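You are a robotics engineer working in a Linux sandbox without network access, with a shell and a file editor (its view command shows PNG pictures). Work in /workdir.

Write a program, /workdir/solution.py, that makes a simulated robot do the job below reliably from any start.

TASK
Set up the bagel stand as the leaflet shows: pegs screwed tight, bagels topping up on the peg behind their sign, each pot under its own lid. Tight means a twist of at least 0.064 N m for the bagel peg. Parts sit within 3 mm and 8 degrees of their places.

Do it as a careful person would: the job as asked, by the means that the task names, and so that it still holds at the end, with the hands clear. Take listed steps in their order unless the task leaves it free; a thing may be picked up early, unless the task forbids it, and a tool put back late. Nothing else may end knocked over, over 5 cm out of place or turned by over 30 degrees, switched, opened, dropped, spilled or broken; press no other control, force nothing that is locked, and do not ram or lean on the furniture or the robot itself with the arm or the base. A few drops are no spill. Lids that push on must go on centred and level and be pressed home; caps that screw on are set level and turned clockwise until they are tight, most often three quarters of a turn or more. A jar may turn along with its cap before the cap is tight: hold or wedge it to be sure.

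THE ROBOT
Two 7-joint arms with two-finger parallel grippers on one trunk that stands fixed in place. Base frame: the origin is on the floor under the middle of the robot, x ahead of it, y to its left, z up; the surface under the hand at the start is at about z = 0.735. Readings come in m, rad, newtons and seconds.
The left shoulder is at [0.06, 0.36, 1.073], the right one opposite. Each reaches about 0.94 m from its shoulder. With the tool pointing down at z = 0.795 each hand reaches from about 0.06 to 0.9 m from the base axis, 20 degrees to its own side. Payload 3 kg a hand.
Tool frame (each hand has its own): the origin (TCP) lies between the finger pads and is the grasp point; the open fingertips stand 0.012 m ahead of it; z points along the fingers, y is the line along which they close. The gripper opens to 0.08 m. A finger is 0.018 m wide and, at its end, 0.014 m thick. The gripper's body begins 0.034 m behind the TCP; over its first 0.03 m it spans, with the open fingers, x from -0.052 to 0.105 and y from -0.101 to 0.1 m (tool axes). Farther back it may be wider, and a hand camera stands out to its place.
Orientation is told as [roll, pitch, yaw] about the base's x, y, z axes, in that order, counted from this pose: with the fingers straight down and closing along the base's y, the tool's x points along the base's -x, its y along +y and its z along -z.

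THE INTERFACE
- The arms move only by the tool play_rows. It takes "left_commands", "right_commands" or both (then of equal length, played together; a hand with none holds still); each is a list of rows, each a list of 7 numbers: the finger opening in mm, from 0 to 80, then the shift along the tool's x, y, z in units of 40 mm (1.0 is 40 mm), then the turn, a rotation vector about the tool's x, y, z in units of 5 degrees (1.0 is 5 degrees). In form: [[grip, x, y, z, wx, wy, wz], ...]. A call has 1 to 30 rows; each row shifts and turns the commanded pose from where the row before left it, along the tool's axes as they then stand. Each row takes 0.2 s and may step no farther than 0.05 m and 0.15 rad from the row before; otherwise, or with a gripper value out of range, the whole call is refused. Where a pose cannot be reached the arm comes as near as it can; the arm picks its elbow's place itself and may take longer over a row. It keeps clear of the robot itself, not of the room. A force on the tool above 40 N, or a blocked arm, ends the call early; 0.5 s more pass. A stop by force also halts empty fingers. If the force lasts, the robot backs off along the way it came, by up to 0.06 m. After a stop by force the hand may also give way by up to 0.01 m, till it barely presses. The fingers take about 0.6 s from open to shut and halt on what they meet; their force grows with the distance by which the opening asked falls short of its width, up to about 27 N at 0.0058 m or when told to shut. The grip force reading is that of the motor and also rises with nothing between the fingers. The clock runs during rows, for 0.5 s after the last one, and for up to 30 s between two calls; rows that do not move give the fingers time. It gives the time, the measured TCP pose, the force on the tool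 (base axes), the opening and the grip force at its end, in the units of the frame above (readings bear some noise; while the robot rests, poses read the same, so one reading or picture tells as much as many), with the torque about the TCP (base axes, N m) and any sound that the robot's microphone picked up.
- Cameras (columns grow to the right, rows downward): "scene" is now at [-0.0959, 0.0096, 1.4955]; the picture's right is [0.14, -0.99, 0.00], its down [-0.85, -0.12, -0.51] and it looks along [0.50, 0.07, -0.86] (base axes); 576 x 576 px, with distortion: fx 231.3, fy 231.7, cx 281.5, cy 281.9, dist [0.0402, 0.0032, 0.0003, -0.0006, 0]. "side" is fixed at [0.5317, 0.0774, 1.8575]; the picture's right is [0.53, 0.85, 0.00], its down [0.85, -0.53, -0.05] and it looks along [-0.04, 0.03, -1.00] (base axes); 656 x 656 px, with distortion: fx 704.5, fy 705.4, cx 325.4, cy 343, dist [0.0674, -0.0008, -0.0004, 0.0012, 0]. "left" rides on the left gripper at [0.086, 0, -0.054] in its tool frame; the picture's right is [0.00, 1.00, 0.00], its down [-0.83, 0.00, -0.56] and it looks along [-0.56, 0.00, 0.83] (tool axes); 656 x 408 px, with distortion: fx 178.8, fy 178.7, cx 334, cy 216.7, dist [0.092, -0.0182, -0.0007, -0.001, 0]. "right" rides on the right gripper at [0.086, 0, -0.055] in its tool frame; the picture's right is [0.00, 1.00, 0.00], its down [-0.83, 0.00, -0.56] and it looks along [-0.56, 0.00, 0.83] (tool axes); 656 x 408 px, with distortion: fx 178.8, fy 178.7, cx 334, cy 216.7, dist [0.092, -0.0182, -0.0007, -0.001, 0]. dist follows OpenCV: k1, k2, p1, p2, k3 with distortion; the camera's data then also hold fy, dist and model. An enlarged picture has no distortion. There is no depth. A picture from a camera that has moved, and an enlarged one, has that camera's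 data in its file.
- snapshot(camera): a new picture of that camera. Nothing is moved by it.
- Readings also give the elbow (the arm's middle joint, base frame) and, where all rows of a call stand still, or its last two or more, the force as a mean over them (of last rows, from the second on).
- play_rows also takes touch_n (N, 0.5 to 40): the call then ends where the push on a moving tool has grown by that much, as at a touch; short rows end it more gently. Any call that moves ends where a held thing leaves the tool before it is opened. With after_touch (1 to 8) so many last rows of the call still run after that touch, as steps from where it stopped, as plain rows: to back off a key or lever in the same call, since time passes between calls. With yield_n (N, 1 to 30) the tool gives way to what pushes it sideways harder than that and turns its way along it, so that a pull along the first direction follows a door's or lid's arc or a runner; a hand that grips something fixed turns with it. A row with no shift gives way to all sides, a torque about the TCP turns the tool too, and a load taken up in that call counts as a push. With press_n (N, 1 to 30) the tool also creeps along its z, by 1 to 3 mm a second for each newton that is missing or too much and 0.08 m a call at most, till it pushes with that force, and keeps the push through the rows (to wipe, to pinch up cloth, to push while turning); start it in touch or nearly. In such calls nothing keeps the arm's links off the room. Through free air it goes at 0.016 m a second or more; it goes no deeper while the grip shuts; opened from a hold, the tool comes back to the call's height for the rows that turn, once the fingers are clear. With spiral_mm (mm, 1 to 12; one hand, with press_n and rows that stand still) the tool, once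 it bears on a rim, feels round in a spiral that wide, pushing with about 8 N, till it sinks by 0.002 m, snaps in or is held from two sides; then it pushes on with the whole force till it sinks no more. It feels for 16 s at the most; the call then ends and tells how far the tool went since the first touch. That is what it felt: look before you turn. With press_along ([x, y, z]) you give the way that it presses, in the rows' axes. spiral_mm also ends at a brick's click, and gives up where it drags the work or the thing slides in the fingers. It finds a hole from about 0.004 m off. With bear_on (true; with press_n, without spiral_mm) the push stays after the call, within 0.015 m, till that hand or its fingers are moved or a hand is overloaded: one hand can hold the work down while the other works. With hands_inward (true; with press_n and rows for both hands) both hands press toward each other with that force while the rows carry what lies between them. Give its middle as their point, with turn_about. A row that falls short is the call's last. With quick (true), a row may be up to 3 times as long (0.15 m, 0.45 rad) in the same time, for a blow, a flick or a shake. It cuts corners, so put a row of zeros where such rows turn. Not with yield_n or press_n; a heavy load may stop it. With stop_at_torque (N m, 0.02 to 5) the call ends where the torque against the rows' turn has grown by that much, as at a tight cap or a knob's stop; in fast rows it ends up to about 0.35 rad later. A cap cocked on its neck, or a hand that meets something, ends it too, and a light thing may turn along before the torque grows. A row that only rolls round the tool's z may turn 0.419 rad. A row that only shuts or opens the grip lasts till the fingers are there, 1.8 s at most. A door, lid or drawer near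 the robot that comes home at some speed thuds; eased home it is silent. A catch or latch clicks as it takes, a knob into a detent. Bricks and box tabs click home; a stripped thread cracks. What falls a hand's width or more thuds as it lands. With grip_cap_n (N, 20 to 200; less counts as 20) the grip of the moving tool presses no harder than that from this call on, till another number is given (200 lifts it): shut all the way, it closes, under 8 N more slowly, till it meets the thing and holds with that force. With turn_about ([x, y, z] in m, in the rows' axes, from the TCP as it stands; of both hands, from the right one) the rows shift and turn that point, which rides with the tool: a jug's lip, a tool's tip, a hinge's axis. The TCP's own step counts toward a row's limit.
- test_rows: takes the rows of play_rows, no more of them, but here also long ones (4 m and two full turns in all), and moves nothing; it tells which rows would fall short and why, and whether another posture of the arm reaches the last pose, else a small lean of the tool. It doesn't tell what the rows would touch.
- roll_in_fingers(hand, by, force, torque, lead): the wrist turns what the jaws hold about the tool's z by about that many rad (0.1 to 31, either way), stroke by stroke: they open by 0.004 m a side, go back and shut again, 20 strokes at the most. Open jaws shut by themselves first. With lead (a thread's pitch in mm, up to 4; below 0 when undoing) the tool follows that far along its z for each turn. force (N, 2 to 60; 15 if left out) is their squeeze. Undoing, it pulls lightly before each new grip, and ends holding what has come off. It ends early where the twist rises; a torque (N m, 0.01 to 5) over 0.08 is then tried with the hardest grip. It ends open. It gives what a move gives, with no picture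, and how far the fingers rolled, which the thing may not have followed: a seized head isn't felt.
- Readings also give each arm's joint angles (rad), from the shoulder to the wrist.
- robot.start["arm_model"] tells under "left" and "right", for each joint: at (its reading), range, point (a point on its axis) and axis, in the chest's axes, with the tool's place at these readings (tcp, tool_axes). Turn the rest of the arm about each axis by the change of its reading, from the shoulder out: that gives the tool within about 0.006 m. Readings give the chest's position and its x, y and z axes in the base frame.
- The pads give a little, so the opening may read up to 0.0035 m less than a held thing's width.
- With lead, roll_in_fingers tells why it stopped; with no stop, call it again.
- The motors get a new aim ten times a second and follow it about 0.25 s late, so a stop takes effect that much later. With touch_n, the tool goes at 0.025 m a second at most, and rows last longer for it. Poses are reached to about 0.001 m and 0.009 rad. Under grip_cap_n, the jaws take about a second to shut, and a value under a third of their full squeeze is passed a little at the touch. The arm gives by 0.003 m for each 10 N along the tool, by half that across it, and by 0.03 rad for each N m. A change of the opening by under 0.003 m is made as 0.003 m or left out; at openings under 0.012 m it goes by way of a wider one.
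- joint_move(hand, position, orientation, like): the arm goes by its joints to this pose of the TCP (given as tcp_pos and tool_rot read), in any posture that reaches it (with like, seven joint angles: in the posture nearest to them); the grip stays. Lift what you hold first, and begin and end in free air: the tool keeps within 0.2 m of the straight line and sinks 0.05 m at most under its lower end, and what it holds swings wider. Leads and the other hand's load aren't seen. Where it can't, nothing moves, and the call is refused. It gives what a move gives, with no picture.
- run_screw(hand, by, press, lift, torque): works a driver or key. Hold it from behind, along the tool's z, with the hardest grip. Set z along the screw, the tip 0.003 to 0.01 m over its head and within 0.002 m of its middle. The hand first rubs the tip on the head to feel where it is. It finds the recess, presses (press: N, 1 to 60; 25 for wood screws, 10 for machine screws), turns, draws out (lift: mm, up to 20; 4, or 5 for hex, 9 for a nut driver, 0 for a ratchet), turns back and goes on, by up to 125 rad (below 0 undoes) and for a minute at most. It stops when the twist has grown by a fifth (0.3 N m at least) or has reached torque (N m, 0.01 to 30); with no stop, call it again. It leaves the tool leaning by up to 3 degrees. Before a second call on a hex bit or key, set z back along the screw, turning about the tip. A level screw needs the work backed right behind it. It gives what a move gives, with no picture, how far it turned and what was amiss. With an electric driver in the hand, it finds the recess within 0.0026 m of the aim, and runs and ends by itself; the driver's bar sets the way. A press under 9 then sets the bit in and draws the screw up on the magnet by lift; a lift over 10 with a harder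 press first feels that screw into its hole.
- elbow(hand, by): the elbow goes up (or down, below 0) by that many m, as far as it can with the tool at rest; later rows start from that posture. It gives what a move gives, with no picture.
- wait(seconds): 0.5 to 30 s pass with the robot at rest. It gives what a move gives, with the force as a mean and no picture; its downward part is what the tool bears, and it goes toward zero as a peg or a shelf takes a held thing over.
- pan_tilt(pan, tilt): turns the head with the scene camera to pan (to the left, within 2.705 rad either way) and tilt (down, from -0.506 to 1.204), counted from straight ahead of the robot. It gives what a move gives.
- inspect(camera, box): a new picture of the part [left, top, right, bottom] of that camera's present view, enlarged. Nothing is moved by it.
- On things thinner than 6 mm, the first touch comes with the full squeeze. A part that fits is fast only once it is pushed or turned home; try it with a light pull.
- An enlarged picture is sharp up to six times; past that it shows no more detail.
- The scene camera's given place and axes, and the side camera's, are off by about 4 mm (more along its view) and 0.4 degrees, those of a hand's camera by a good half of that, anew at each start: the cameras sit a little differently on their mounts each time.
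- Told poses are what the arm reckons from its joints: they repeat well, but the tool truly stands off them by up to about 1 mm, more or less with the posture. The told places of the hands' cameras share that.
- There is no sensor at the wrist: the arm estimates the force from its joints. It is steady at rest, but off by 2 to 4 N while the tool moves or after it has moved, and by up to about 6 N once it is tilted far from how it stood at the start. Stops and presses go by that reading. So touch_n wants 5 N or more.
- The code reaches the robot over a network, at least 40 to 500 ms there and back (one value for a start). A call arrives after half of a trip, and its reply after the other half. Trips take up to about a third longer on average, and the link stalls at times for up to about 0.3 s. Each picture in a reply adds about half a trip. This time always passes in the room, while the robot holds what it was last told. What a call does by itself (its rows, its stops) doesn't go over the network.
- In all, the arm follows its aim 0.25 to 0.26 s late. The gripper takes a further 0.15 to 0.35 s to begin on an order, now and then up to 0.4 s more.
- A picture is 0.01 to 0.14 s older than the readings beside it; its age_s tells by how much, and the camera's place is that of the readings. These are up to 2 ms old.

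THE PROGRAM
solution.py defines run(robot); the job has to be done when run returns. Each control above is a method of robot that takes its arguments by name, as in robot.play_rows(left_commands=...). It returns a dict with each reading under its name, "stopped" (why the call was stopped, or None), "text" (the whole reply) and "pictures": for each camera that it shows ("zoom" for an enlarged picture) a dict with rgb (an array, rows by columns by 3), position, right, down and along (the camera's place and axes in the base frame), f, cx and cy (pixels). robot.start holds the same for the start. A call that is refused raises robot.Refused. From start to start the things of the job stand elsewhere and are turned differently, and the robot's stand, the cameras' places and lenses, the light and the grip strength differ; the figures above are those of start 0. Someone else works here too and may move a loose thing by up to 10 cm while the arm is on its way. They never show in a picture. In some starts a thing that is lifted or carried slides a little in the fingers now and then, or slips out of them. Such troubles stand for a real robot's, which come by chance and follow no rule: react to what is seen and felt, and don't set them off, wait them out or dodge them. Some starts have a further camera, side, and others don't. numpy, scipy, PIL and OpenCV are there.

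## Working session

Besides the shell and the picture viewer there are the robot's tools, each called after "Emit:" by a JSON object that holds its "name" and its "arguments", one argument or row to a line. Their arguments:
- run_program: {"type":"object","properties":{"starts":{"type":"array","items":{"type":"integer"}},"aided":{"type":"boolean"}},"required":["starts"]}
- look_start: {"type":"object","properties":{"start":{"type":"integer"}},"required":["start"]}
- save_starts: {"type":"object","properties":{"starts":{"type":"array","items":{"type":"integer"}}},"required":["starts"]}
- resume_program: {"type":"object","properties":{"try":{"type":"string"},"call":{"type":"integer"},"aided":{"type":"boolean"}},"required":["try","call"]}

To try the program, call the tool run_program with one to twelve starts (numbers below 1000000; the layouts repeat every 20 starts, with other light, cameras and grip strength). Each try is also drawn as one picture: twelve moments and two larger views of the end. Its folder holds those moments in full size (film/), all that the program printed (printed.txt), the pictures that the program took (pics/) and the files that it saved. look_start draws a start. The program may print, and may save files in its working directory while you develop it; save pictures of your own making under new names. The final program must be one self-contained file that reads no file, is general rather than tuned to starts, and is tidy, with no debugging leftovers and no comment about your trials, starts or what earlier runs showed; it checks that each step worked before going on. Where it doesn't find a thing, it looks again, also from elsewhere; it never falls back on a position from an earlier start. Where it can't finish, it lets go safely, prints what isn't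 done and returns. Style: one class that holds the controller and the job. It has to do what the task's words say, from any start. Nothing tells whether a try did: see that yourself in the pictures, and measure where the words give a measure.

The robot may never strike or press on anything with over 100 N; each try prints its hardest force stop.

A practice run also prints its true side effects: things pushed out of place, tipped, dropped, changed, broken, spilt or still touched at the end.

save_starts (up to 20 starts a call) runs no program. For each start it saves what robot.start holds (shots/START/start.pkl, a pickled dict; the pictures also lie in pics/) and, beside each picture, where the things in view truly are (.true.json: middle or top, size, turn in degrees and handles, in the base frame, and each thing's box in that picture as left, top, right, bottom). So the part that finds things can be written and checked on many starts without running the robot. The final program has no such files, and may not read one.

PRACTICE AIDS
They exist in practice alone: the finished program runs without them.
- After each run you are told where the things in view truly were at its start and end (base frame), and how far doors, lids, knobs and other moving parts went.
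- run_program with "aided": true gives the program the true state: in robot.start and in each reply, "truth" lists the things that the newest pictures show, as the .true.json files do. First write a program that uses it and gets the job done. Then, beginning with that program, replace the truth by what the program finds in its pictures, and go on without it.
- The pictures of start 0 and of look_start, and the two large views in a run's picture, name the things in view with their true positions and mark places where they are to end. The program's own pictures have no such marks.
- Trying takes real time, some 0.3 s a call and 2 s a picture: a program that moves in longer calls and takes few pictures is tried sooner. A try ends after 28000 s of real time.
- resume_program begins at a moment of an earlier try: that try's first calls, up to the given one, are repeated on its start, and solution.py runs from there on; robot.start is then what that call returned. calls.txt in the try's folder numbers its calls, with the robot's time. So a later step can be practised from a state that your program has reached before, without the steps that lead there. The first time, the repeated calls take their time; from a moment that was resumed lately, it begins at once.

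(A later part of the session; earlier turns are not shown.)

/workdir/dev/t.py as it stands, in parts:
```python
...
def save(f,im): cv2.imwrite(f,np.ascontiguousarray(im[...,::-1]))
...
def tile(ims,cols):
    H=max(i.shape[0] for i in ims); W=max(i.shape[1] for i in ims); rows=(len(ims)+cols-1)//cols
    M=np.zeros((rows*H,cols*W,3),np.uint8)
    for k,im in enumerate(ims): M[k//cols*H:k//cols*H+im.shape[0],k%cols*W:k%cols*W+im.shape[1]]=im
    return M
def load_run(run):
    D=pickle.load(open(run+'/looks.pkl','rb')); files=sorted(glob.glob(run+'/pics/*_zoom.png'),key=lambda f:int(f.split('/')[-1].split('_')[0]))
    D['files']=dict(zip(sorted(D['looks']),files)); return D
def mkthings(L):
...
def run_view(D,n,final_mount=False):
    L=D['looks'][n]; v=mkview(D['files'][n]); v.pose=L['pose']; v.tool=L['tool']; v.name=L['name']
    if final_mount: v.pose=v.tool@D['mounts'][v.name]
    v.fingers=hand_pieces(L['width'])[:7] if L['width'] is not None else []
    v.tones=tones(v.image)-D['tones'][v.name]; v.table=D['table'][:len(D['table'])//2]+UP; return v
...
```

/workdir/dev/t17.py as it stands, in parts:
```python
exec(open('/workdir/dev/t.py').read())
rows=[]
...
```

View /workdir/v/a.png

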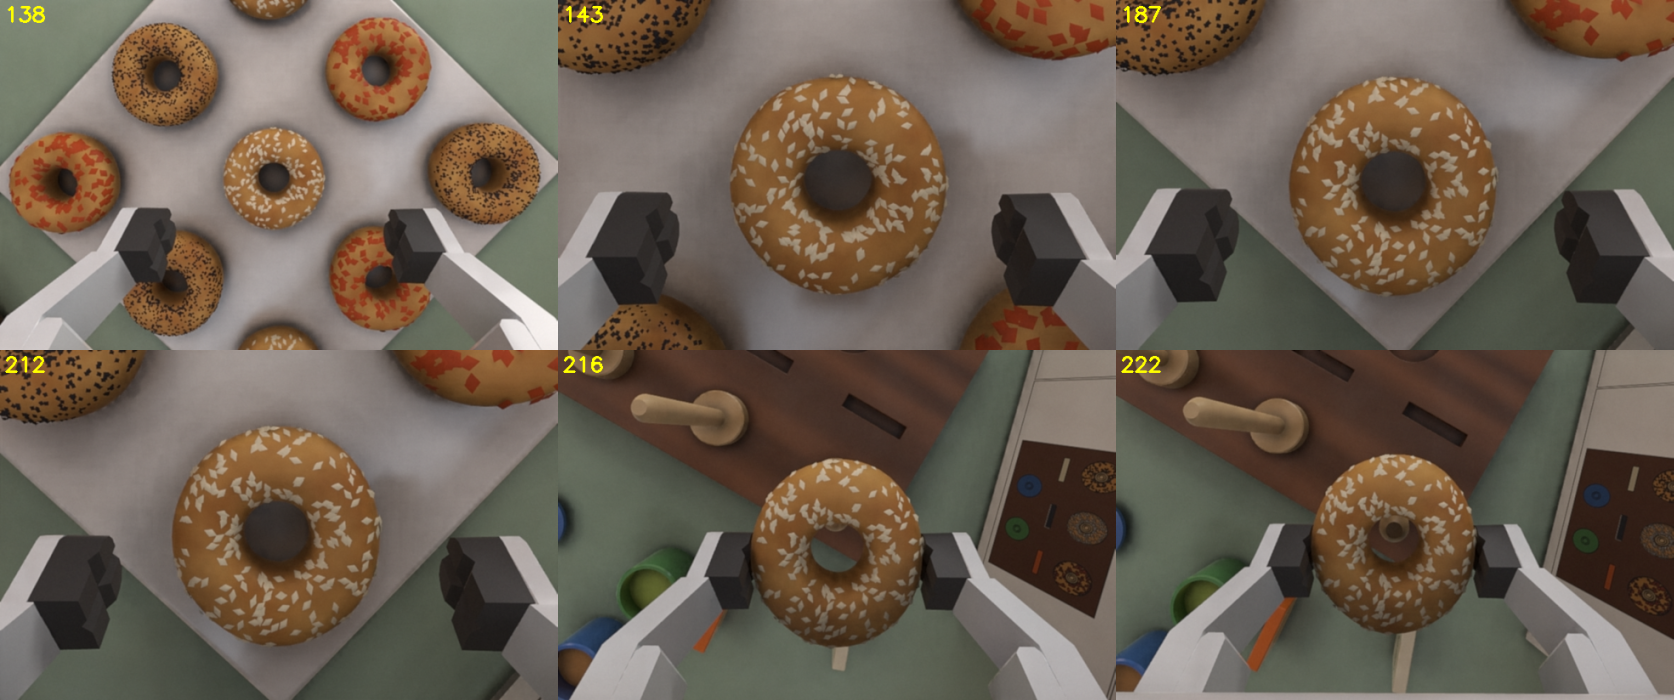

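```bash
cd /workdir && sed -i "s/D\['files'\]=dict(zip(sorted(D\['looks'\]),files)); return D/D['files']=dict(zip(sorted(D['looks'])[::-1],files[::-1])); return D/" dev/t.py && python - <<'E' 2>/dev/null
exec(open('/workdir/dev/t.py').read())
D=load_run('runs/021_start113')
ims=[]
for n in (143,187,212,222,258,281):
    v=run_view(D,n); im=v.rgb.copy(); cv2.putText(im,str(n),(5,25),0,0.8,(255,255,0),2); ims.append(cv2.resize(im,None,fx=.85,fy=.85,interpolation=cv2.INTER_AREA))
save('v/a.png',tile(ims,3))
E
```

```text
(no output)
```

View /workdir/v/a.png

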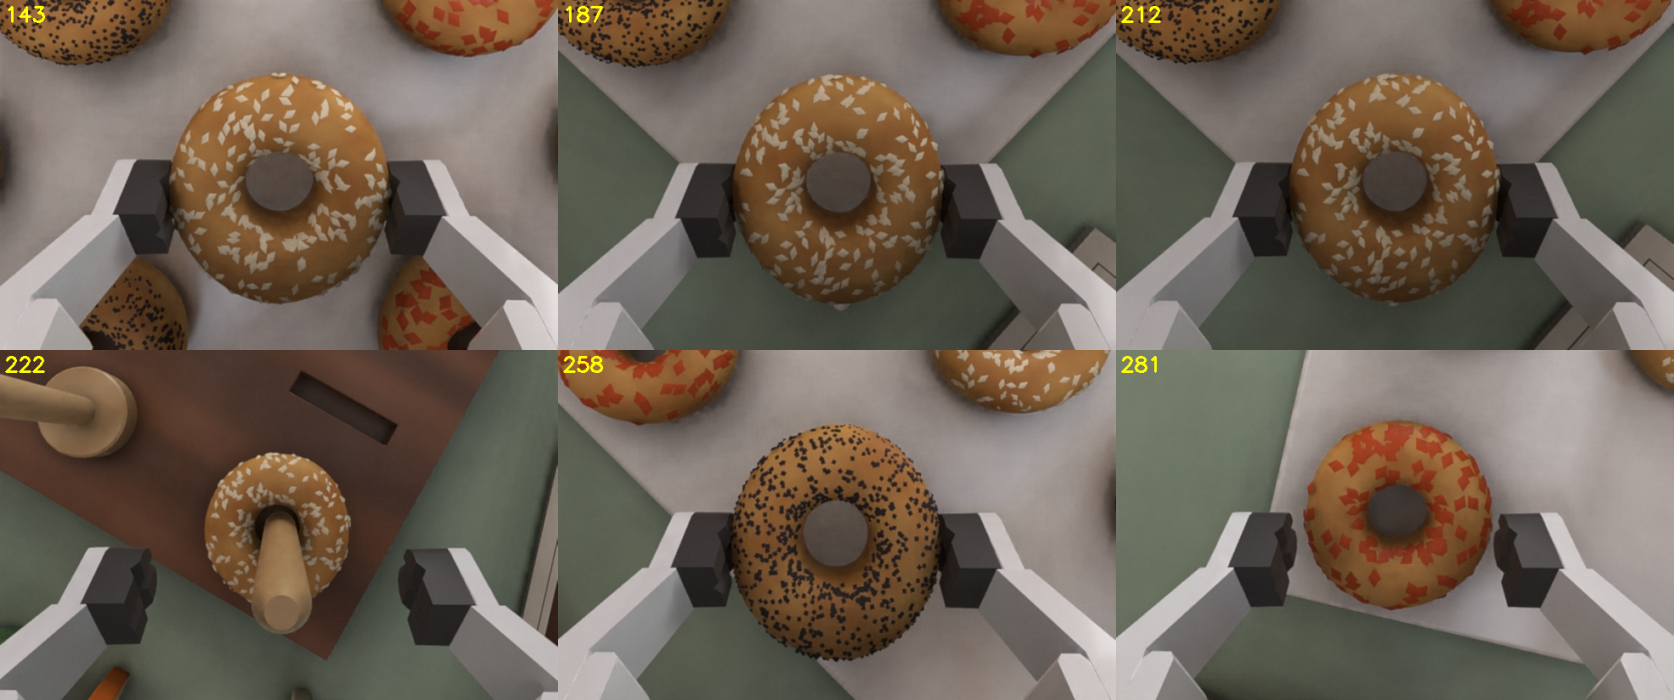

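```bash
cd /workdir && cat b.sh && wc -l dev/*.py && cat dev/job.py
```

```text
#!/bin/bash
# b.sh extra...  -> solution.py
cd /workdir; cat dev/geo.py dev/vis.py dev/find.py dev/arm.py dev/job.py "$@" > solution.py; python -c "import ast;ast.parse(open('/workdir/solution.py').read())"
    68 dev/arm.py
    59 dev/base0.py
    50 dev/dbg.py
    15 dev/e1.py
    23 dev/fake.py
   136 dev/find.py
   144 dev/geo.py
   770 dev/job.py
   585 dev/job_v1.py
   721 dev/job_v2.py
    12 dev/leaf.py
    42 dev/stats.py
    59 dev/t.py
     9 dev/t1.py
    23 dev/t10.py
    25 dev/t11.py
    13 dev/t12.py
     8 dev/t13.py
    20 dev/t14.py
    22 dev/t15.py
     8 dev/t16.py
    14 dev/t17.py
     6 dev/t2.py
     7 dev/t3.py
    14 dev/t4.py
    24 dev/t5.py
    13 dev/t6.py
    12 dev/t7.py
    16 dev/t8.py
    14 dev/t9.py
    31 dev/u.py
   186 dev/vis.py
    11 dev/x1.py
    13 dev/x2.py
    23 dev/x3.py
    25 dev/x4.py
    12 dev/x5.py
    30 dev/x6.py
    24 dev/x7.py
    27 dev/x8.py
     9 dev/x9.py
     7 dev/xa.py
  3330 total


# ---------------------------------------------------------------- the job

FLAVOURS = ("sesame", "poppy", "onion")
POT_COLOURS = ("blue", "green")
SLOT_DEPTH, WELL_DEPTH = 7, 7

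# The ways to hold each kind of thing: the hand's turn against it (degrees), its width there and the
# height of the fingertips over its foot (mm).
GRIPS = {"peg": [(0, 13, 69)], "bagel": [(0, 60, 3)], "sign": [(90, 50, 20), (90, 50, 25), (0, 10, 20)],
         "pot": [(0, 48, 17)], "lid": [(0, 15, 13)]}
TILTS = (0, -12, 12, -22, 22, -32, 32, 38, -42)
PAST_PEG = (32, 38)  # with these tilts the hand's body goes down beside a peg
GRIP_CAP = 32  # N; the pads then slip on a peg's shaft before its thread can strip
PEG_TORQUE = 0.1
ROOMY = 12 * MM
SIGN_SHADE = 0.7 * MM  # a slot lies this much farther from the hand's camera than its shaded rim shows
FEELS = np.array([(0, 0, 0), (0, 0, 0), (0, 1, 0), (0, -1, 0), (1, 0, 0), (-1, 0, 0), (0, 2, 0), (0, -2, 0)]) * 0.9 * MM


def new_thing(kind, colour, pose=None):
    return Record(kind=kind, shape=SHAPES[kind], colour=colour, pose=pose, flavour=None, rough=True, placed=False)


def middle_of(thing):
    return apply(thing.pose, thing.shape.height / 2 * UP)


def top_of(thing):
    return apply(thing.pose, thing.shape.hull)[:, 2].max()


def is_close(pose, other, shift, turn):
    return length(pose[:3, 3] - other[:3, 3]) < shift and length(spin_of(pose[:3, :3].T @ other[:3, :3])) < turn


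def table_grid(xs, ys):
    return np.dstack(np.meshgrid(xs, ys, TABLE)).reshape(-1, 3)


def resting_turns(kind):
    if kind == "leaflet":
        return [spin(yaw * DEG * UP) @ spin([58.5 * DEG, 0, 0]) for yaw in range(-130, -49, 8)]
    span = {"board": 180, "sign": 180, "tray": 90}.get(kind, 1)
    return [spin(yaw * DEG * UP) for yaw in range(0, span, 15)]


def grasps_of(kind, tilt):
    """The tool's poses in a thing's own frame, with the thing's width between the fingers."""
    rise, back = 3 * np.cos(tilt) + 7 * abs(np.sin(tilt)), frame(origin=-9 * MM * UP)
    return [(tool_pose((tips + rise) * MM * UP, turn * DEG, tilt) @ back, width * MM) for turn, width, tips in GRIPS[kind]]


class BagelStand:
    """The controller of both arms and the cameras, and the job that they do."""

    def __init__(self, robot):
        self.robot, self.state = robot, robot.start
        self.opening = {hand: 80 * MM for hand in SIDES}
        self.cameras = {}
        for name in ("scene", *SIDES):
            picture = robot.start["pictures"][name]
            mount = inverse(self.tool(name)) @ self.camera_pose(picture)
            self.cameras[name] = Record(lens=picture, told=mount, mount=mount, table=None)
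        self.leaflet, self.board, self.tray = self.fixtures = [new_thing(kind, kind) for kind in FIXTURES]
        self.parts = ([new_thing("bagel", "dough") for _ in range(9)]
                      + [new_thing(kind, colour) for kind in ("pot", "lid") for colour in POT_COLOURS]
                      + [new_thing("peg", "beech") for _ in range(3)]
                      + [new_thing("sign", flavour) for flavour in FLAVOURS])
        self.table = self.outline = self.load = self.busy_hand = None
        self.bare = table_grid(np.linspace(0.45, 0.9, 25), np.linspace(-0.4, 0.8, 50))
        self.beyond_reach, self.surveyed = [], False
        self.steps = self.make_steps()
        self.troubles = (RuntimeError, robot.Refused)

    # ------------------------------------------------------------ moving

    def note(self, *words):
        pass

    def report(self, text):
        print(text)

    def call(self, control, **arguments):
        reply = getattr(self.robot, control)(**arguments)
        if "left_tcp_pos" in reply:
            self.state = reply
            if self.load:
                self.load.thing.pose = self.tool(self.load.hand) @ inverse(self.load.grasp)
        return reply

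    def tool(self, hand):
        if hand not in SIDES:
            return np.eye(4)
        return frame(Rotation.from_euler("xyz", self.state[hand + "_tool_rot"]).as_matrix() @ DOWN,
                     self.state[hand + "_tcp_pos"])

    def move(self, hand, poses, pace=0.048, **options):
        """Takes the hand through the poses; returns why it was stopped, if it was."""
        if self.load and self.load.hand == hand:
            pace = min(pace, 0.032)
        while True:
            rows = make_rows(self.tool(hand), poses[:24], self.opening[hand], pace)
            for first in range(0, len(rows), 30):
                stopped = self.call("play_rows", **{hand + "_commands": rows[first:first + 30]}, **options)["stopped"]
                if stopped:
                    return stopped
            poses = poses[24:]
            if not poses:
                return None

    def move_freely(self, hand, poses):
        stopped = self.move(hand, poses)
        if stopped:
            raise RuntimeError(f"the {hand} hand was stopped: {stopped}")
        if length(self.tool(hand)[:3, 3] - poses[-1][:3, 3]) > 10 * MM:
            self.beyond_reach.append((hand, poses[-1]))
            raise RuntimeError(f"the {hand} hand fell short")

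    def settle(self, hand, pose):
        for _ in range(3):
            self.move_freely(hand, [pose])
            if length(self.tool(hand)[:2, 3] - pose[:2, 3]) < 0.45 * MM:
                return

    def set_fingers(self, hand, opening):
        self.opening[hand] = min(opening, 80 * MM)
        self.call("play_rows", **{hand + "_commands": [[self.opening[hand] / MM, 0, 0, 0, 0, 0, 0]]}, grip_cap_n=GRIP_CAP)

    def travel(self, hand, goal):
        """Takes the hand and its load to the goal, no higher than it takes to pass well over everything."""
        pieces, points = hand_pieces(self.opening[hand]), self.obstacles()
        if self.load and self.load.hand == hand:
            hull = self.load.thing.shape.hull
            box = np.array(np.meshgrid(*zip(hull.min(0), hull.max(0)))).reshape(3, -1).T
            pieces.append(convex(apply(inverse(self.load.grasp), box)))
        path = swing(hand, self.tool(hand), goal)
        ends = [clearance(hand, pose, pieces, points, TABLE) for pose in (path[0], goal)]
        margins = np.full(len(path), 20 * MM)
        for index, pose in enumerate(path):
            for end, gap in zip((path[0], goal), ends):
                margins[index] = min(margins[index], gap - MM + length(pose[:3, 3] - end[:3, 3]) / 5)
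        heights = []
        for pose, margin in zip(path, margins):
            while pose[2, 3] < 1.1 and clearance(hand, pose, pieces, points, TABLE) < margin:
                pose = shifted(pose, 10 * MM * UP)
            heights.append(pose[2, 3])
        needed = np.pad(np.where(heights > np.array([pose[2, 3] for pose in path]), heights, 0), 1)
        heights = np.max([heights, needed[:-2], needed[2:]], axis=0)
        heights = np.minimum(np.maximum.accumulate(heights), np.maximum.accumulate(heights[::-1])[::-1])
        raised = [shifted(pose, (height - pose[2, 3]) * UP) for pose, height in zip(path, heights)]
        self.move_freely(hand, [pose for pose in raised[:1] if pose[2, 3] > path[0][2, 3]] + raised[1:]
                         + [goal] * int(raised[-1][2, 3] > goal[2, 3] + MM))

    def rest(self, hand):
        if length(self.tool(hand)[:3, 3] - REST[hand][:3, 3]) > 0.02:
            self.travel(hand, REST[hand])

    def make_way_for(self, hand):
        self.busy_hand = hand
        self.rest("left" if hand == "right" else "right")

    def reaches(self, hand, tool):
        """Asks the arm itself whether it can get to this pose."""
        path = swing(hand, self.tool(hand), shifted(tool, 0.08 * UP))
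        rows = make_rows(self.tool(hand), path[1::3] + [path[-1], tool], self.opening[hand], 1.0, 1.0)
        text = self.call("test_rows", **{hand + "_commands": rows})["text"]
        if "every row is in reach" in text:
            return True
        self.note("BEYOND", hand, tool[:3, 3], text[:150])
        self.beyond_reach.append((hand, tool))
        return False

    # ------------------------------------------------------------ seeing

    @staticmethod
    def camera_pose(picture):
        axes = np.array([picture["right"], picture["down"], picture["along"]]).T
        return frame(Rotation.from_matrix(axes).as_matrix(), picture["position"])

    def look(self, name, point, radius):
        """An enlarged picture of what lies within the radius of a point."""
        camera = self.cameras[name]
        size = np.array(camera.lens["rgb"].shape[1::-1])
        local = apply(inverse(self.tool(name) @ camera.mount), point)
        half = np.clip(camera.lens["f"] * radius / length(local) / size[0], 1 / 12, 1 / 2) * size
        middle = camera.lens["f"] * local[:2] / max(local[2], 0.01) + [camera.lens["cx"], camera.lens["cy"]]
        middle = np.clip(middle, half, size - half)
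        picture = self.call("inspect", camera=name,
                            box=np.r_[middle - half, middle + half].astype(int).tolist())["pictures"]["zoom"]
        tool = self.camera_pose(picture) @ inverse(camera.told)
        view = Record(image=np.log(cv2.GaussianBlur(picture["rgb"].astype(np.float32), (0, 0), 0.8) + 12),
                      pose=tool @ camera.mount, tool=tool, focal=picture["f"],
                      centre=np.array([picture["cx"], picture["cy"]]), maps={}, table=self.outline,
                      fingers=hand_pieces(self.state[name + "_gripper_width"])[:7] if name in SIDES else [])
        if camera.table is None:
            self.learn_table_tone(name, [view])
        view.tones = tones(view.image) - camera.table
        return view

    def learn_table_tone(self, name, views):
        self.cameras[name].table = commonest_tone(views, self.bare)
        for view in views:
            view.tones = tones(view.image) - self.cameras[name].table

    def things(self, *but):
        return [thing for thing in self.fixtures + self.parts
                if thing.pose is not None and not any(thing is other for other in but)]

    def around(self, thing):
        return [other for other in self.things(thing, self.tray)
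                if other.kind in FIXTURES or length(middle_of(other) - middle_of(thing)) < 0.25]

    def support(self, points):
        """The height of the table, the tray or the board under these points."""
        heights = np.full(points.shape[:-1], TABLE)
        for base in (self.tray, self.board):
            if base.pose is not None:
                over = (np.abs(apply(inverse(base.pose), points)) < base.shape.hull.max(0))[..., :2].all(-1)
                heights[over] = TABLE + base.shape.height
        return heights

    def spots(self, step, centre=None, radius=None):
        """A grid of points on the table: all over it, or round a centre."""
        low, high = (self.table.corners.min(0), self.table.corners.max(0)) if centre is None else (
            centre - radius, centre + radius)
        grid = table_grid(np.arange(low[0], high[0], step), np.arange(low[1], high[1], step))
        return grid[distance_to_pieces([self.table], grid) < 0]

    def locate(self, views, thing, radius=None):
        """Finds a thing by its colour and edges: within the radius of where it was, or anywhere on the table."""
        step = 20 * MM if thing.kind in FIXTURES else 6 * MM
        spots = self.spots(step) if radius is None else self.spots(step, middle_of(thing), radius)
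        if thing.kind not in FIXTURES:
            spots[:, 2] = self.support(spots)
        found = []
        for view in views:
            seen = spots[in_picture(view, project(view, spots))]
            if len(seen):
                evidence = evidence_for(view, thing, self.things(thing))
                found.append((view, *best_match(view, thing, evidence, resting_turns(thing.kind), seen, step)))
        view, pose, match = max(found, key=lambda entry: entry[2], default=(None, None, 0))
        if match < 0.1:
            return False
        trials = []
        for turn in (0, np.pi) if thing.kind == "board" else (0,):
            trial = new_thing(thing.kind, thing.colour, pose @ upright((0, 0, 0), turn))
            others = [other for other in self.around(trial) if other is not thing]
            share = fit_edges([view], trial, others, [step, step, 0.3 * MM], [0, 0, 5 * DEG], step)
            trials.append((share, trial.pose))
        share, pose = max(trials, key=lambda entry: entry[0])
        self.note("locate", thing.kind, thing.colour, float(match), float(share), pose[:3, 3])
        if share < (0.8 if match < (0.2 if thing.kind in FIXTURES else 0.3) else 0.45 if match < 0.6 else 0.25):
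            return False
        thing.pose, thing.rough = pose, not view.fingers
        return True

    def find_table(self, view):
        """Notes the table's outline and where it is bare."""
        green = cv2.morphologyEx((likeness(view, "table") > 0.5).astype(np.uint8), cv2.MORPH_OPEN, np.ones((3, 3)))
        outlines = cv2.findContours(green, cv2.RETR_EXTERNAL, cv2.CHAIN_APPROX_SIMPLE)[0]
        if green.mean() < 0.01:
            raise RuntimeError("the table is not to be seen")
        corners = cv2.approxPolyDP(cv2.convexHull(max(outlines, key=cv2.contourArea)), 2, True)[:, 0].astype(float)
        self.outline = view.table = on_level(view, corners, TABLE)
        self.table = convex(np.vstack([self.outline - UP, self.outline + UP]))
        spots = self.spots(15 * MM)
        self.bare = spots[sample(cv2.erode(green, np.ones((7, 7))), project(view, spots)[None])[0] > 0]

    def survey(self):
        """Finds the table and all that is on it with the head's camera, then the board with the hands' cameras."""
        self.surveyed = False
        for hand in SIDES:
            self.move(hand, [shifted(self.tool(hand), (REST[hand][2, 3] - self.tool(hand)[2, 3]) * UP)])
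            self.rest(hand)
        wide = self.look("scene", np.array([0.6, 0.17, TABLE]), 0.75)
        self.find_table(wide)
        for thing in self.fixtures + self.loose():
            thing.pose = None
< truncated lines 328-541 >
...ng = thing
        return best

    # ------------------------------------------------------------ handling

    def choose(self, things, step):
        """The best plan for one of these things that the arm can follow."""
        for _ in range(8):
            plan = max((self.plan(thing, step) for thing in things), key=lambda plan: plan.merit)
            if plan.merit == -np.inf:
                break
            self.make_way_for(plan.pick.hand)
            if self.reaches(plan.pick.hand, plan.pick.tool) and self.reaches(plan.put.hand, plan.put.tool):
                return plan
        raise RuntimeError("no hand can bring it to its place")

    def fetch(self, step):
        """Takes up a thing for this step; returns the plan for it."""
        plan = self.choose(self.candidates(step), step)
        thing = plan.thing
        for _ in range(5):
            hand, tool = plan.pick.hand, plan.pick.tool
            self.note("plan", hand, float(plan.merit), "via", None if plan.via is None else plan.via[:2, 3], "pick", tool[:3, 3], twist_of(hand, tool) / DEG, np.arcsin(-tool[2, 0]) / DEG,
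                      "put", plan.put.tool[:3, 3], twist_of(hand, plan.put.tool) / DEG)
            self.opening[hand] = plan.pick.width + 16 * MM
            clear = top_of(thing) + 14 * MM - tool[2, 3]
            self.travel(hand, shifted(tool, (clear + 55 * MM) * UP))
            view = self.look(hand, middle_of(thing), 0.18)
            self.refresh(view)
            if not (self.locate([view], thing, 0.012) or self.locate([view], thing, 0.13)):
                thing.pose = None
                raise RuntimeError("it is not where it was")
            self.read_toppings(view)
            if step.label not in (thing.colour, thing.flavour):
                raise RuntimeError("that one has another topping")
            plan = self.choose([thing], step)
            if plan.pick.hand == hand and is_close(plan.pick.tool, tool, 15 * MM, 20 * DEG) and self.take(plan, clear):
                return plan
        raise RuntimeError("it could not be taken")

    def take(self, plan, clear):
        """From above a thing: looks once more from close by, then goes down, grips it and lifts it."""
        hand, thing, tool = plan.pick.hand, plan.thing, plan.pick.tool
        grip = apply(inverse(thing.pose), tool[:3, 3])
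        self.opening[hand] = plan.pick.width + 16 * MM
        self.move_freely(hand, [shifted(tool, (clear + 6 * MM) * UP)])
        seen = self.locate([self.look(hand, middle_of(thing), 0.085)], thing, 0.006)
        if not seen or length(apply(thing.pose, grip) - tool[:3, 3]) > 5 * MM:
            self.move_freely(hand, [shifted(self.tool(hand), 50 * MM * UP)])
            return False
        tool = frame(tool[:3, :3], apply(thing.pose, grip))
        if self.move(hand, [shifted(tool, clear * UP), tool], touch_n=6):
            raise RuntimeError("the fingers met something on their way down")
        grasp = inverse(thing.pose) @ self.tool(hand)
        self.load = Record(hand=hand, thing=thing, width=plan.pick.width, grasp=grasp, taken=grasp, source=thing.pose)
        if thing.kind == "bagel":
            self.cradle(hand, plan.pick.width)
        else:
            self.set_fingers(hand, 0)
        self.note("grip", self.state[hand + "_gripper_width"] / MM, self.state[hand + "_gripper_force"], (self.tool(hand)[:3, 3] - tool[:3, 3]) / MM)
        if not self.is_holding():
            raise RuntimeError("the fingers missed it")
        self.move_freely(hand, [shifted(self.tool(hand), 20 * MM * UP)])
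        self.check_load(self.look(hand, middle_of(thing), 0.085))
        return True

    def cradle(self, hand, width):
        """Grips a soft thing lightly, in one short step from just clear of it: jaws that touch close with 20 N."""
        gap = width + 0.2 * MM
        for _ in range(6):
            self.set_fingers(hand, gap)
            touching = self.grip(hand)[1] > 0.5
            if not touching:
                self.set_fingers(hand, self.grip(hand)[0] - 3.3 * MM)
            self.note("cradle", gap / MM, touching, self.grip(hand)[0] / MM, self.grip(hand)[1])
            if not touching and self.grip(hand)[1] > 1.1:
                return
            gap += 0.5 * MM if touching else -0.7 * MM
            self.set_fingers(hand, width + 6 * MM)

    def grip(self, hand):
        return self.state[hand + "_gripper_width"], self.state[hand + "_gripper_force"]

    def is_holding(self):
        for _ in range(3):
            width, force = self.grip(self.load.hand)
            if -7 * MM < width - self.load.width < 2.5 * MM and force > 0.45:
                return True
            self.call("wait", seconds=0.5)
        return False

    def check_load(self, view):
        """Makes sure that the load is still held, and well enough to be put in its place."""
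        if not self.is_holding():
            raise RuntimeError("it slipped out of the fingers")
        lean = 3 * DEG if self.load.thing.kind == "peg" else 10 * DEG
        if not (self.measure_load(view) and is_close(self.load.grasp, self.load.taken, 5 * MM, 25 * DEG)
                and length(self.load.grasp[2, :3] - self.load.taken[2, :3]) < lean):
            raise RuntimeError("it slid in the fingers")

    def tool_for(self, goal):
        """The tool's pose that brings the load to the goal with the least turn."""
        thing = self.load.thing
        turn = wrap(2 * (yaw_of(thing.pose) - yaw_of(goal))) / 2 if thing.kind == "sign" else 0
        return upright(goal[:3, 3], yaw_of(thing.pose) - turn) @ self.load.grasp

    def let_go(self):
        """Opens the fingers and draws the hand up and clear."""
        hand, thing, width = self.load.hand, self.load.thing, self.load.width
        self.load = None
        self.set_fingers(hand, max(width, self.state[hand + "_gripper_width"]) + 8 * MM)
        tool = self.tool(hand)
        self.move(hand, [shifted(tool, max(top_of(thing) + 45 * MM - tool[2, 3], 45 * MM) * UP)])

    def set_down(self, spot):
        """Stands the load on the table, in about this pose."""
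        hand, thing = self.load.hand, self.load.thing
        tool = spot @ self.load.taken
        self.travel(hand, shifted(tool, 20 * MM * UP))
        if self.is_holding() and self.measure_load(self.look(hand, middle_of(thing), 0.085)):
            level, site = self.tool_for(spot), self.site(thing, spot)
            if clearance(hand, level, hand_pieces(self.load.width + 8 * MM), site.points, site.floor) > 2 * MM:
                tool = level
        self.move(hand, [shifted(tool, max(self.tool(hand)[2, 3] - tool[2, 3], 8 * MM) * UP),
                         shifted(tool, -0.5 * MM * UP)], touch_n=5)
        thing.pose = upright(np.r_[thing.pose[:2, 3], spot[2, 3]], yaw_of(thing.pose))
        self.let_go()

    def aim(self, step):
        """Measures the load and the board in one picture; returns the tool's pose that joins them."""
        entry = apply(self.board.pose, step.place[:3, 3] + step.depth * UP)
        view = self.look(self.load.hand, (entry + middle_of(self.load.thing)) / 2, 0.12)
        self.check_load(view)
        return self.tool_for(self.measure_board(view, entry) @ step.place)

    def insert(self, plan, step):
        """Lowers the load into its place; where it stands on the rim, feels for the place close by."""
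        hand = self.load.hand
        self.travel(hand, shifted(plan.put.tool, (step.depth + 22 * MM) * UP))
        self.move_freely(hand, [shifted(self.aim(step), (step.depth + 6 * MM) * UP)])
        for aside in FEELS:
            tool = shifted(self.aim(step), self.board.pose[:3, :3] @ aside)
            if step.kind == "sign":
                tool = shifted(tool, -SIGN_SHADE * tool[:3, 0] * [1, 1, 0])
            self.settle(hand, shifted(tool, (step.depth + 3 * MM) * UP))
            self.note("entry", aside / MM, (self.tool(hand)[:3, 3] - tool[:3, 3]) / MM, spin_of(self.tool(hand)[:3, :3] @ tool[:3, :3].T) / DEG)
            stopped = self.move(hand, [shifted(tool, -step.beyond * UP)], pace=max(step.depth / 10, 1.5 * MM), touch_n=5)
            self.note("seated", bool(stopped), (self.tool(hand)[:3, 3] - tool[:3, 3]) / MM, np.array(self.state[hand + "_force"]))
            if not self.is_holding():
                raise RuntimeError("it slipped out of the fingers")
            short = self.tool(hand)[2, 3] - tool[2, 3]
            if short < (step.depth - MM if step.kind in ("peg", "lid") else 2.5 * MM):
                return
            self.move_freely(hand, [shifted(self.tool(hand), (step.depth + 7 * MM - short) * UP)])
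        raise RuntimeError("it does not go into its place")

    def screw(self, hand):
        """Turns the peg on its stud till the twist rises at once, then once more with the fingers shut hard."""
        for _ in range(7):
            reply = self.call("roll_in_fingers", hand=hand, by=12, torque=PEG_TORQUE, lead=1.0)
            self.note("roll", self.tool(hand)[:3, 3], reply["fingers rolled"], reply["strokes"])
            if reply["stopped"] and reply["fingers rolled"] < 2:
                break
        else:
            raise RuntimeError("it does not get tight")
        ahead = np.clip(twist_of(hand, self.tool(hand)) + 2.3, 0, 1.6)
        self.move_freely(hand, [self.tool(hand) @ upright((0, 0, 0), ahead - 1.6)])
        self.set_fingers(hand, 0)
        self.call("play_rows", **{hand + "_commands": [[0, 0, 0, 0, 0, 0, 0.1 / (5 * DEG)]] * 16})

    def press(self, hand):
        before = self.tool(hand)[2, 3]
        self.call("play_rows", **{hand + "_commands": [[self.opening[hand] / MM, 0, 0, 0, 0, 0, 0]] * 8}, press_n=15,
                  press_along=(-self.tool(hand)[2, :3]).tolist())
        self.note("pressed", (self.tool(hand)[2, 3] - before) / MM, np.array(self.state[hand + "_force"]))

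    def confirm(self, hand, thing, step):
        """Looks at a thing that should be in its place now; if it is, the step is done."""
        thing.pose = self.board.pose @ step.place
        view = self.look(hand, middle_of(thing), 0.12)
        thing.pose = goal = self.measure_board(view, middle_of(thing)) @ step.place
        share = fit_edges([view], thing, self.around(thing), [2 * MM, 2 * MM, 3 * MM], [2 * DEG] * 3, 6 * MM)
        offset = inverse(goal) @ thing.pose
        self.note("placed", step.name, float(share), *map(float, match_of(view, thing, self.things(thing))), offset[:3, 3] / MM, spin_of(offset[:3, :3]) / DEG)
        if share < (0.3 if thing.kind == "bagel" else 0.5) or not is_close(thing.pose, goal, 5 * MM, 6 * DEG):
            thing.rough = True
            raise RuntimeError("it does not sit in its place")
        thing.pose, thing.placed, step.thing = goal, True, thing

    # ------------------------------------------------------------ the steps

    @staticmethod
    def make_steps():
        def step(kind, label, place, rise, depth, tilts=TILTS, after=None):
            return Record(kind=kind, label=label, name=f"{label} {kind}", place=upright(place + rise * MM * UP),
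                          depth=depth * MM, beyond=0 if kind == "bagel" else 2 * MM, tilts=tilts, after=after,
                          thing=None, tries=0)

        steps = [step("peg", "beech", stud, 0, 8, (0,)) for stud in STUDS]
        for rise, tilts in ((13, PAST_PEG), (33, PAST_PEG), (53, TILTS)):
            steps += [step("bagel", flavour, stud, rise, 95 - rise, tilts, below)
                      for flavour, stud, below in zip(FLAVOURS, STUDS, steps[-3:])]
        steps += [step("sign", flavour, slot, -SLOT_DEPTH, SLOT_DEPTH) for flavour, slot in zip(FLAVOURS, SLOTS)]
        steps += [step("pot", colour, well, -WELL_DEPTH, WELL_DEPTH) for colour, well in zip(POT_COLOURS, WELLS)]
        return steps + [step("lid", colour, well, 28 - WELL_DEPTH, 6, after=pot)
                        for colour, well, pot in zip(POT_COLOURS, WELLS, steps[-2:])]

    def candidates(self, step):
        return [thing for thing in self.loose() if thing.pose is not None and thing.kind == step.kind
                and step.label in (thing.colour, thing.flavour)]

    def do_step(self, step):
        if not self.candidates(step):
            self.search(lambda: self.candidates(step), 0.2)
        for _ in range(4):
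            plan = self.fetch(step)
            if plan.via is None:
                break
            self.set_down(plan.put.tool @ inverse(self.load.taken))
        else:
            raise RuntimeError("it cannot be brought nearer")
        hand = plan.pick.hand
        self.insert(plan, step)
        if step.kind == "peg":
            self.screw(hand)
        if step.kind == "lid":
            self.press(hand)
        self.let_go()
        self.confirm(hand, plan.thing, step)

    def put_back(self):
        """Stands the load where it came from, or else lowers it where it is."""
        try:
            self.set_down(self.load.source)
        except self.troubles:
            if self.load and self.is_holding():
                tool = self.tool(self.load.hand)
                self.move(self.load.hand, [shifted(tool, (TABLE + 15 * MM - tool[2, 3]) * UP)], touch_n=5)

    def recover(self, step):
        """Puts back what the hand still holds, sees whether what it lost fell into place, and draws it clear."""
        if self.load and self.is_holding():
            self.put_back()
        if self.load:
            hand, thing, spot = self.load.hand, self.load.thing, self.load.thing.pose[:3, 3]
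            thing.pose = upright(np.r_[spot[:2], self.support(spot[None])], yaw_of(thing.pose))
            self.let_go()
            if step.kind != "peg" and length(spot[:2] - (self.board.pose @ step.place)[:2, 3]) < 15 * MM:
                self.confirm(hand, thing, step)
        elif self.busy_hand:
            tool = self.tool(self.busy_hand)
            self.move(self.busy_hand, [shifted(tool, max(TABLE + 0.14 - tool[2, 3], 0) * UP)])

    def succeeds(self, name, action, *arguments):
        try:
            action(*arguments)
            return True
        except self.troubles as trouble:
            self.report(f"{name}: {trouble}")
            return False

    def next_step(self):
        return next((step for step in self.steps
                     if not step.thing and step.tries < 7 and (step.after is None or step.after.thing)), None)

    def work(self):
        while step := self.next_step():
            if not self.surveyed and not any(self.succeeds("survey", self.survey) for _ in range(3)):
                break
            step.tries += 1
            if not self.succeeds(step.name, self.do_step, step):
                self.succeeds(step.name, self.recover, step)
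                self.surveyed &= step.tries != 4
        for hand in SIDES:
            self.succeeds("hands clear", self.rest, hand)
        missing = [step.name for step in self.steps if not step.thing]
        self.report("not done: " + ", ".join(missing) if missing else "the bagel stand is set up")
```

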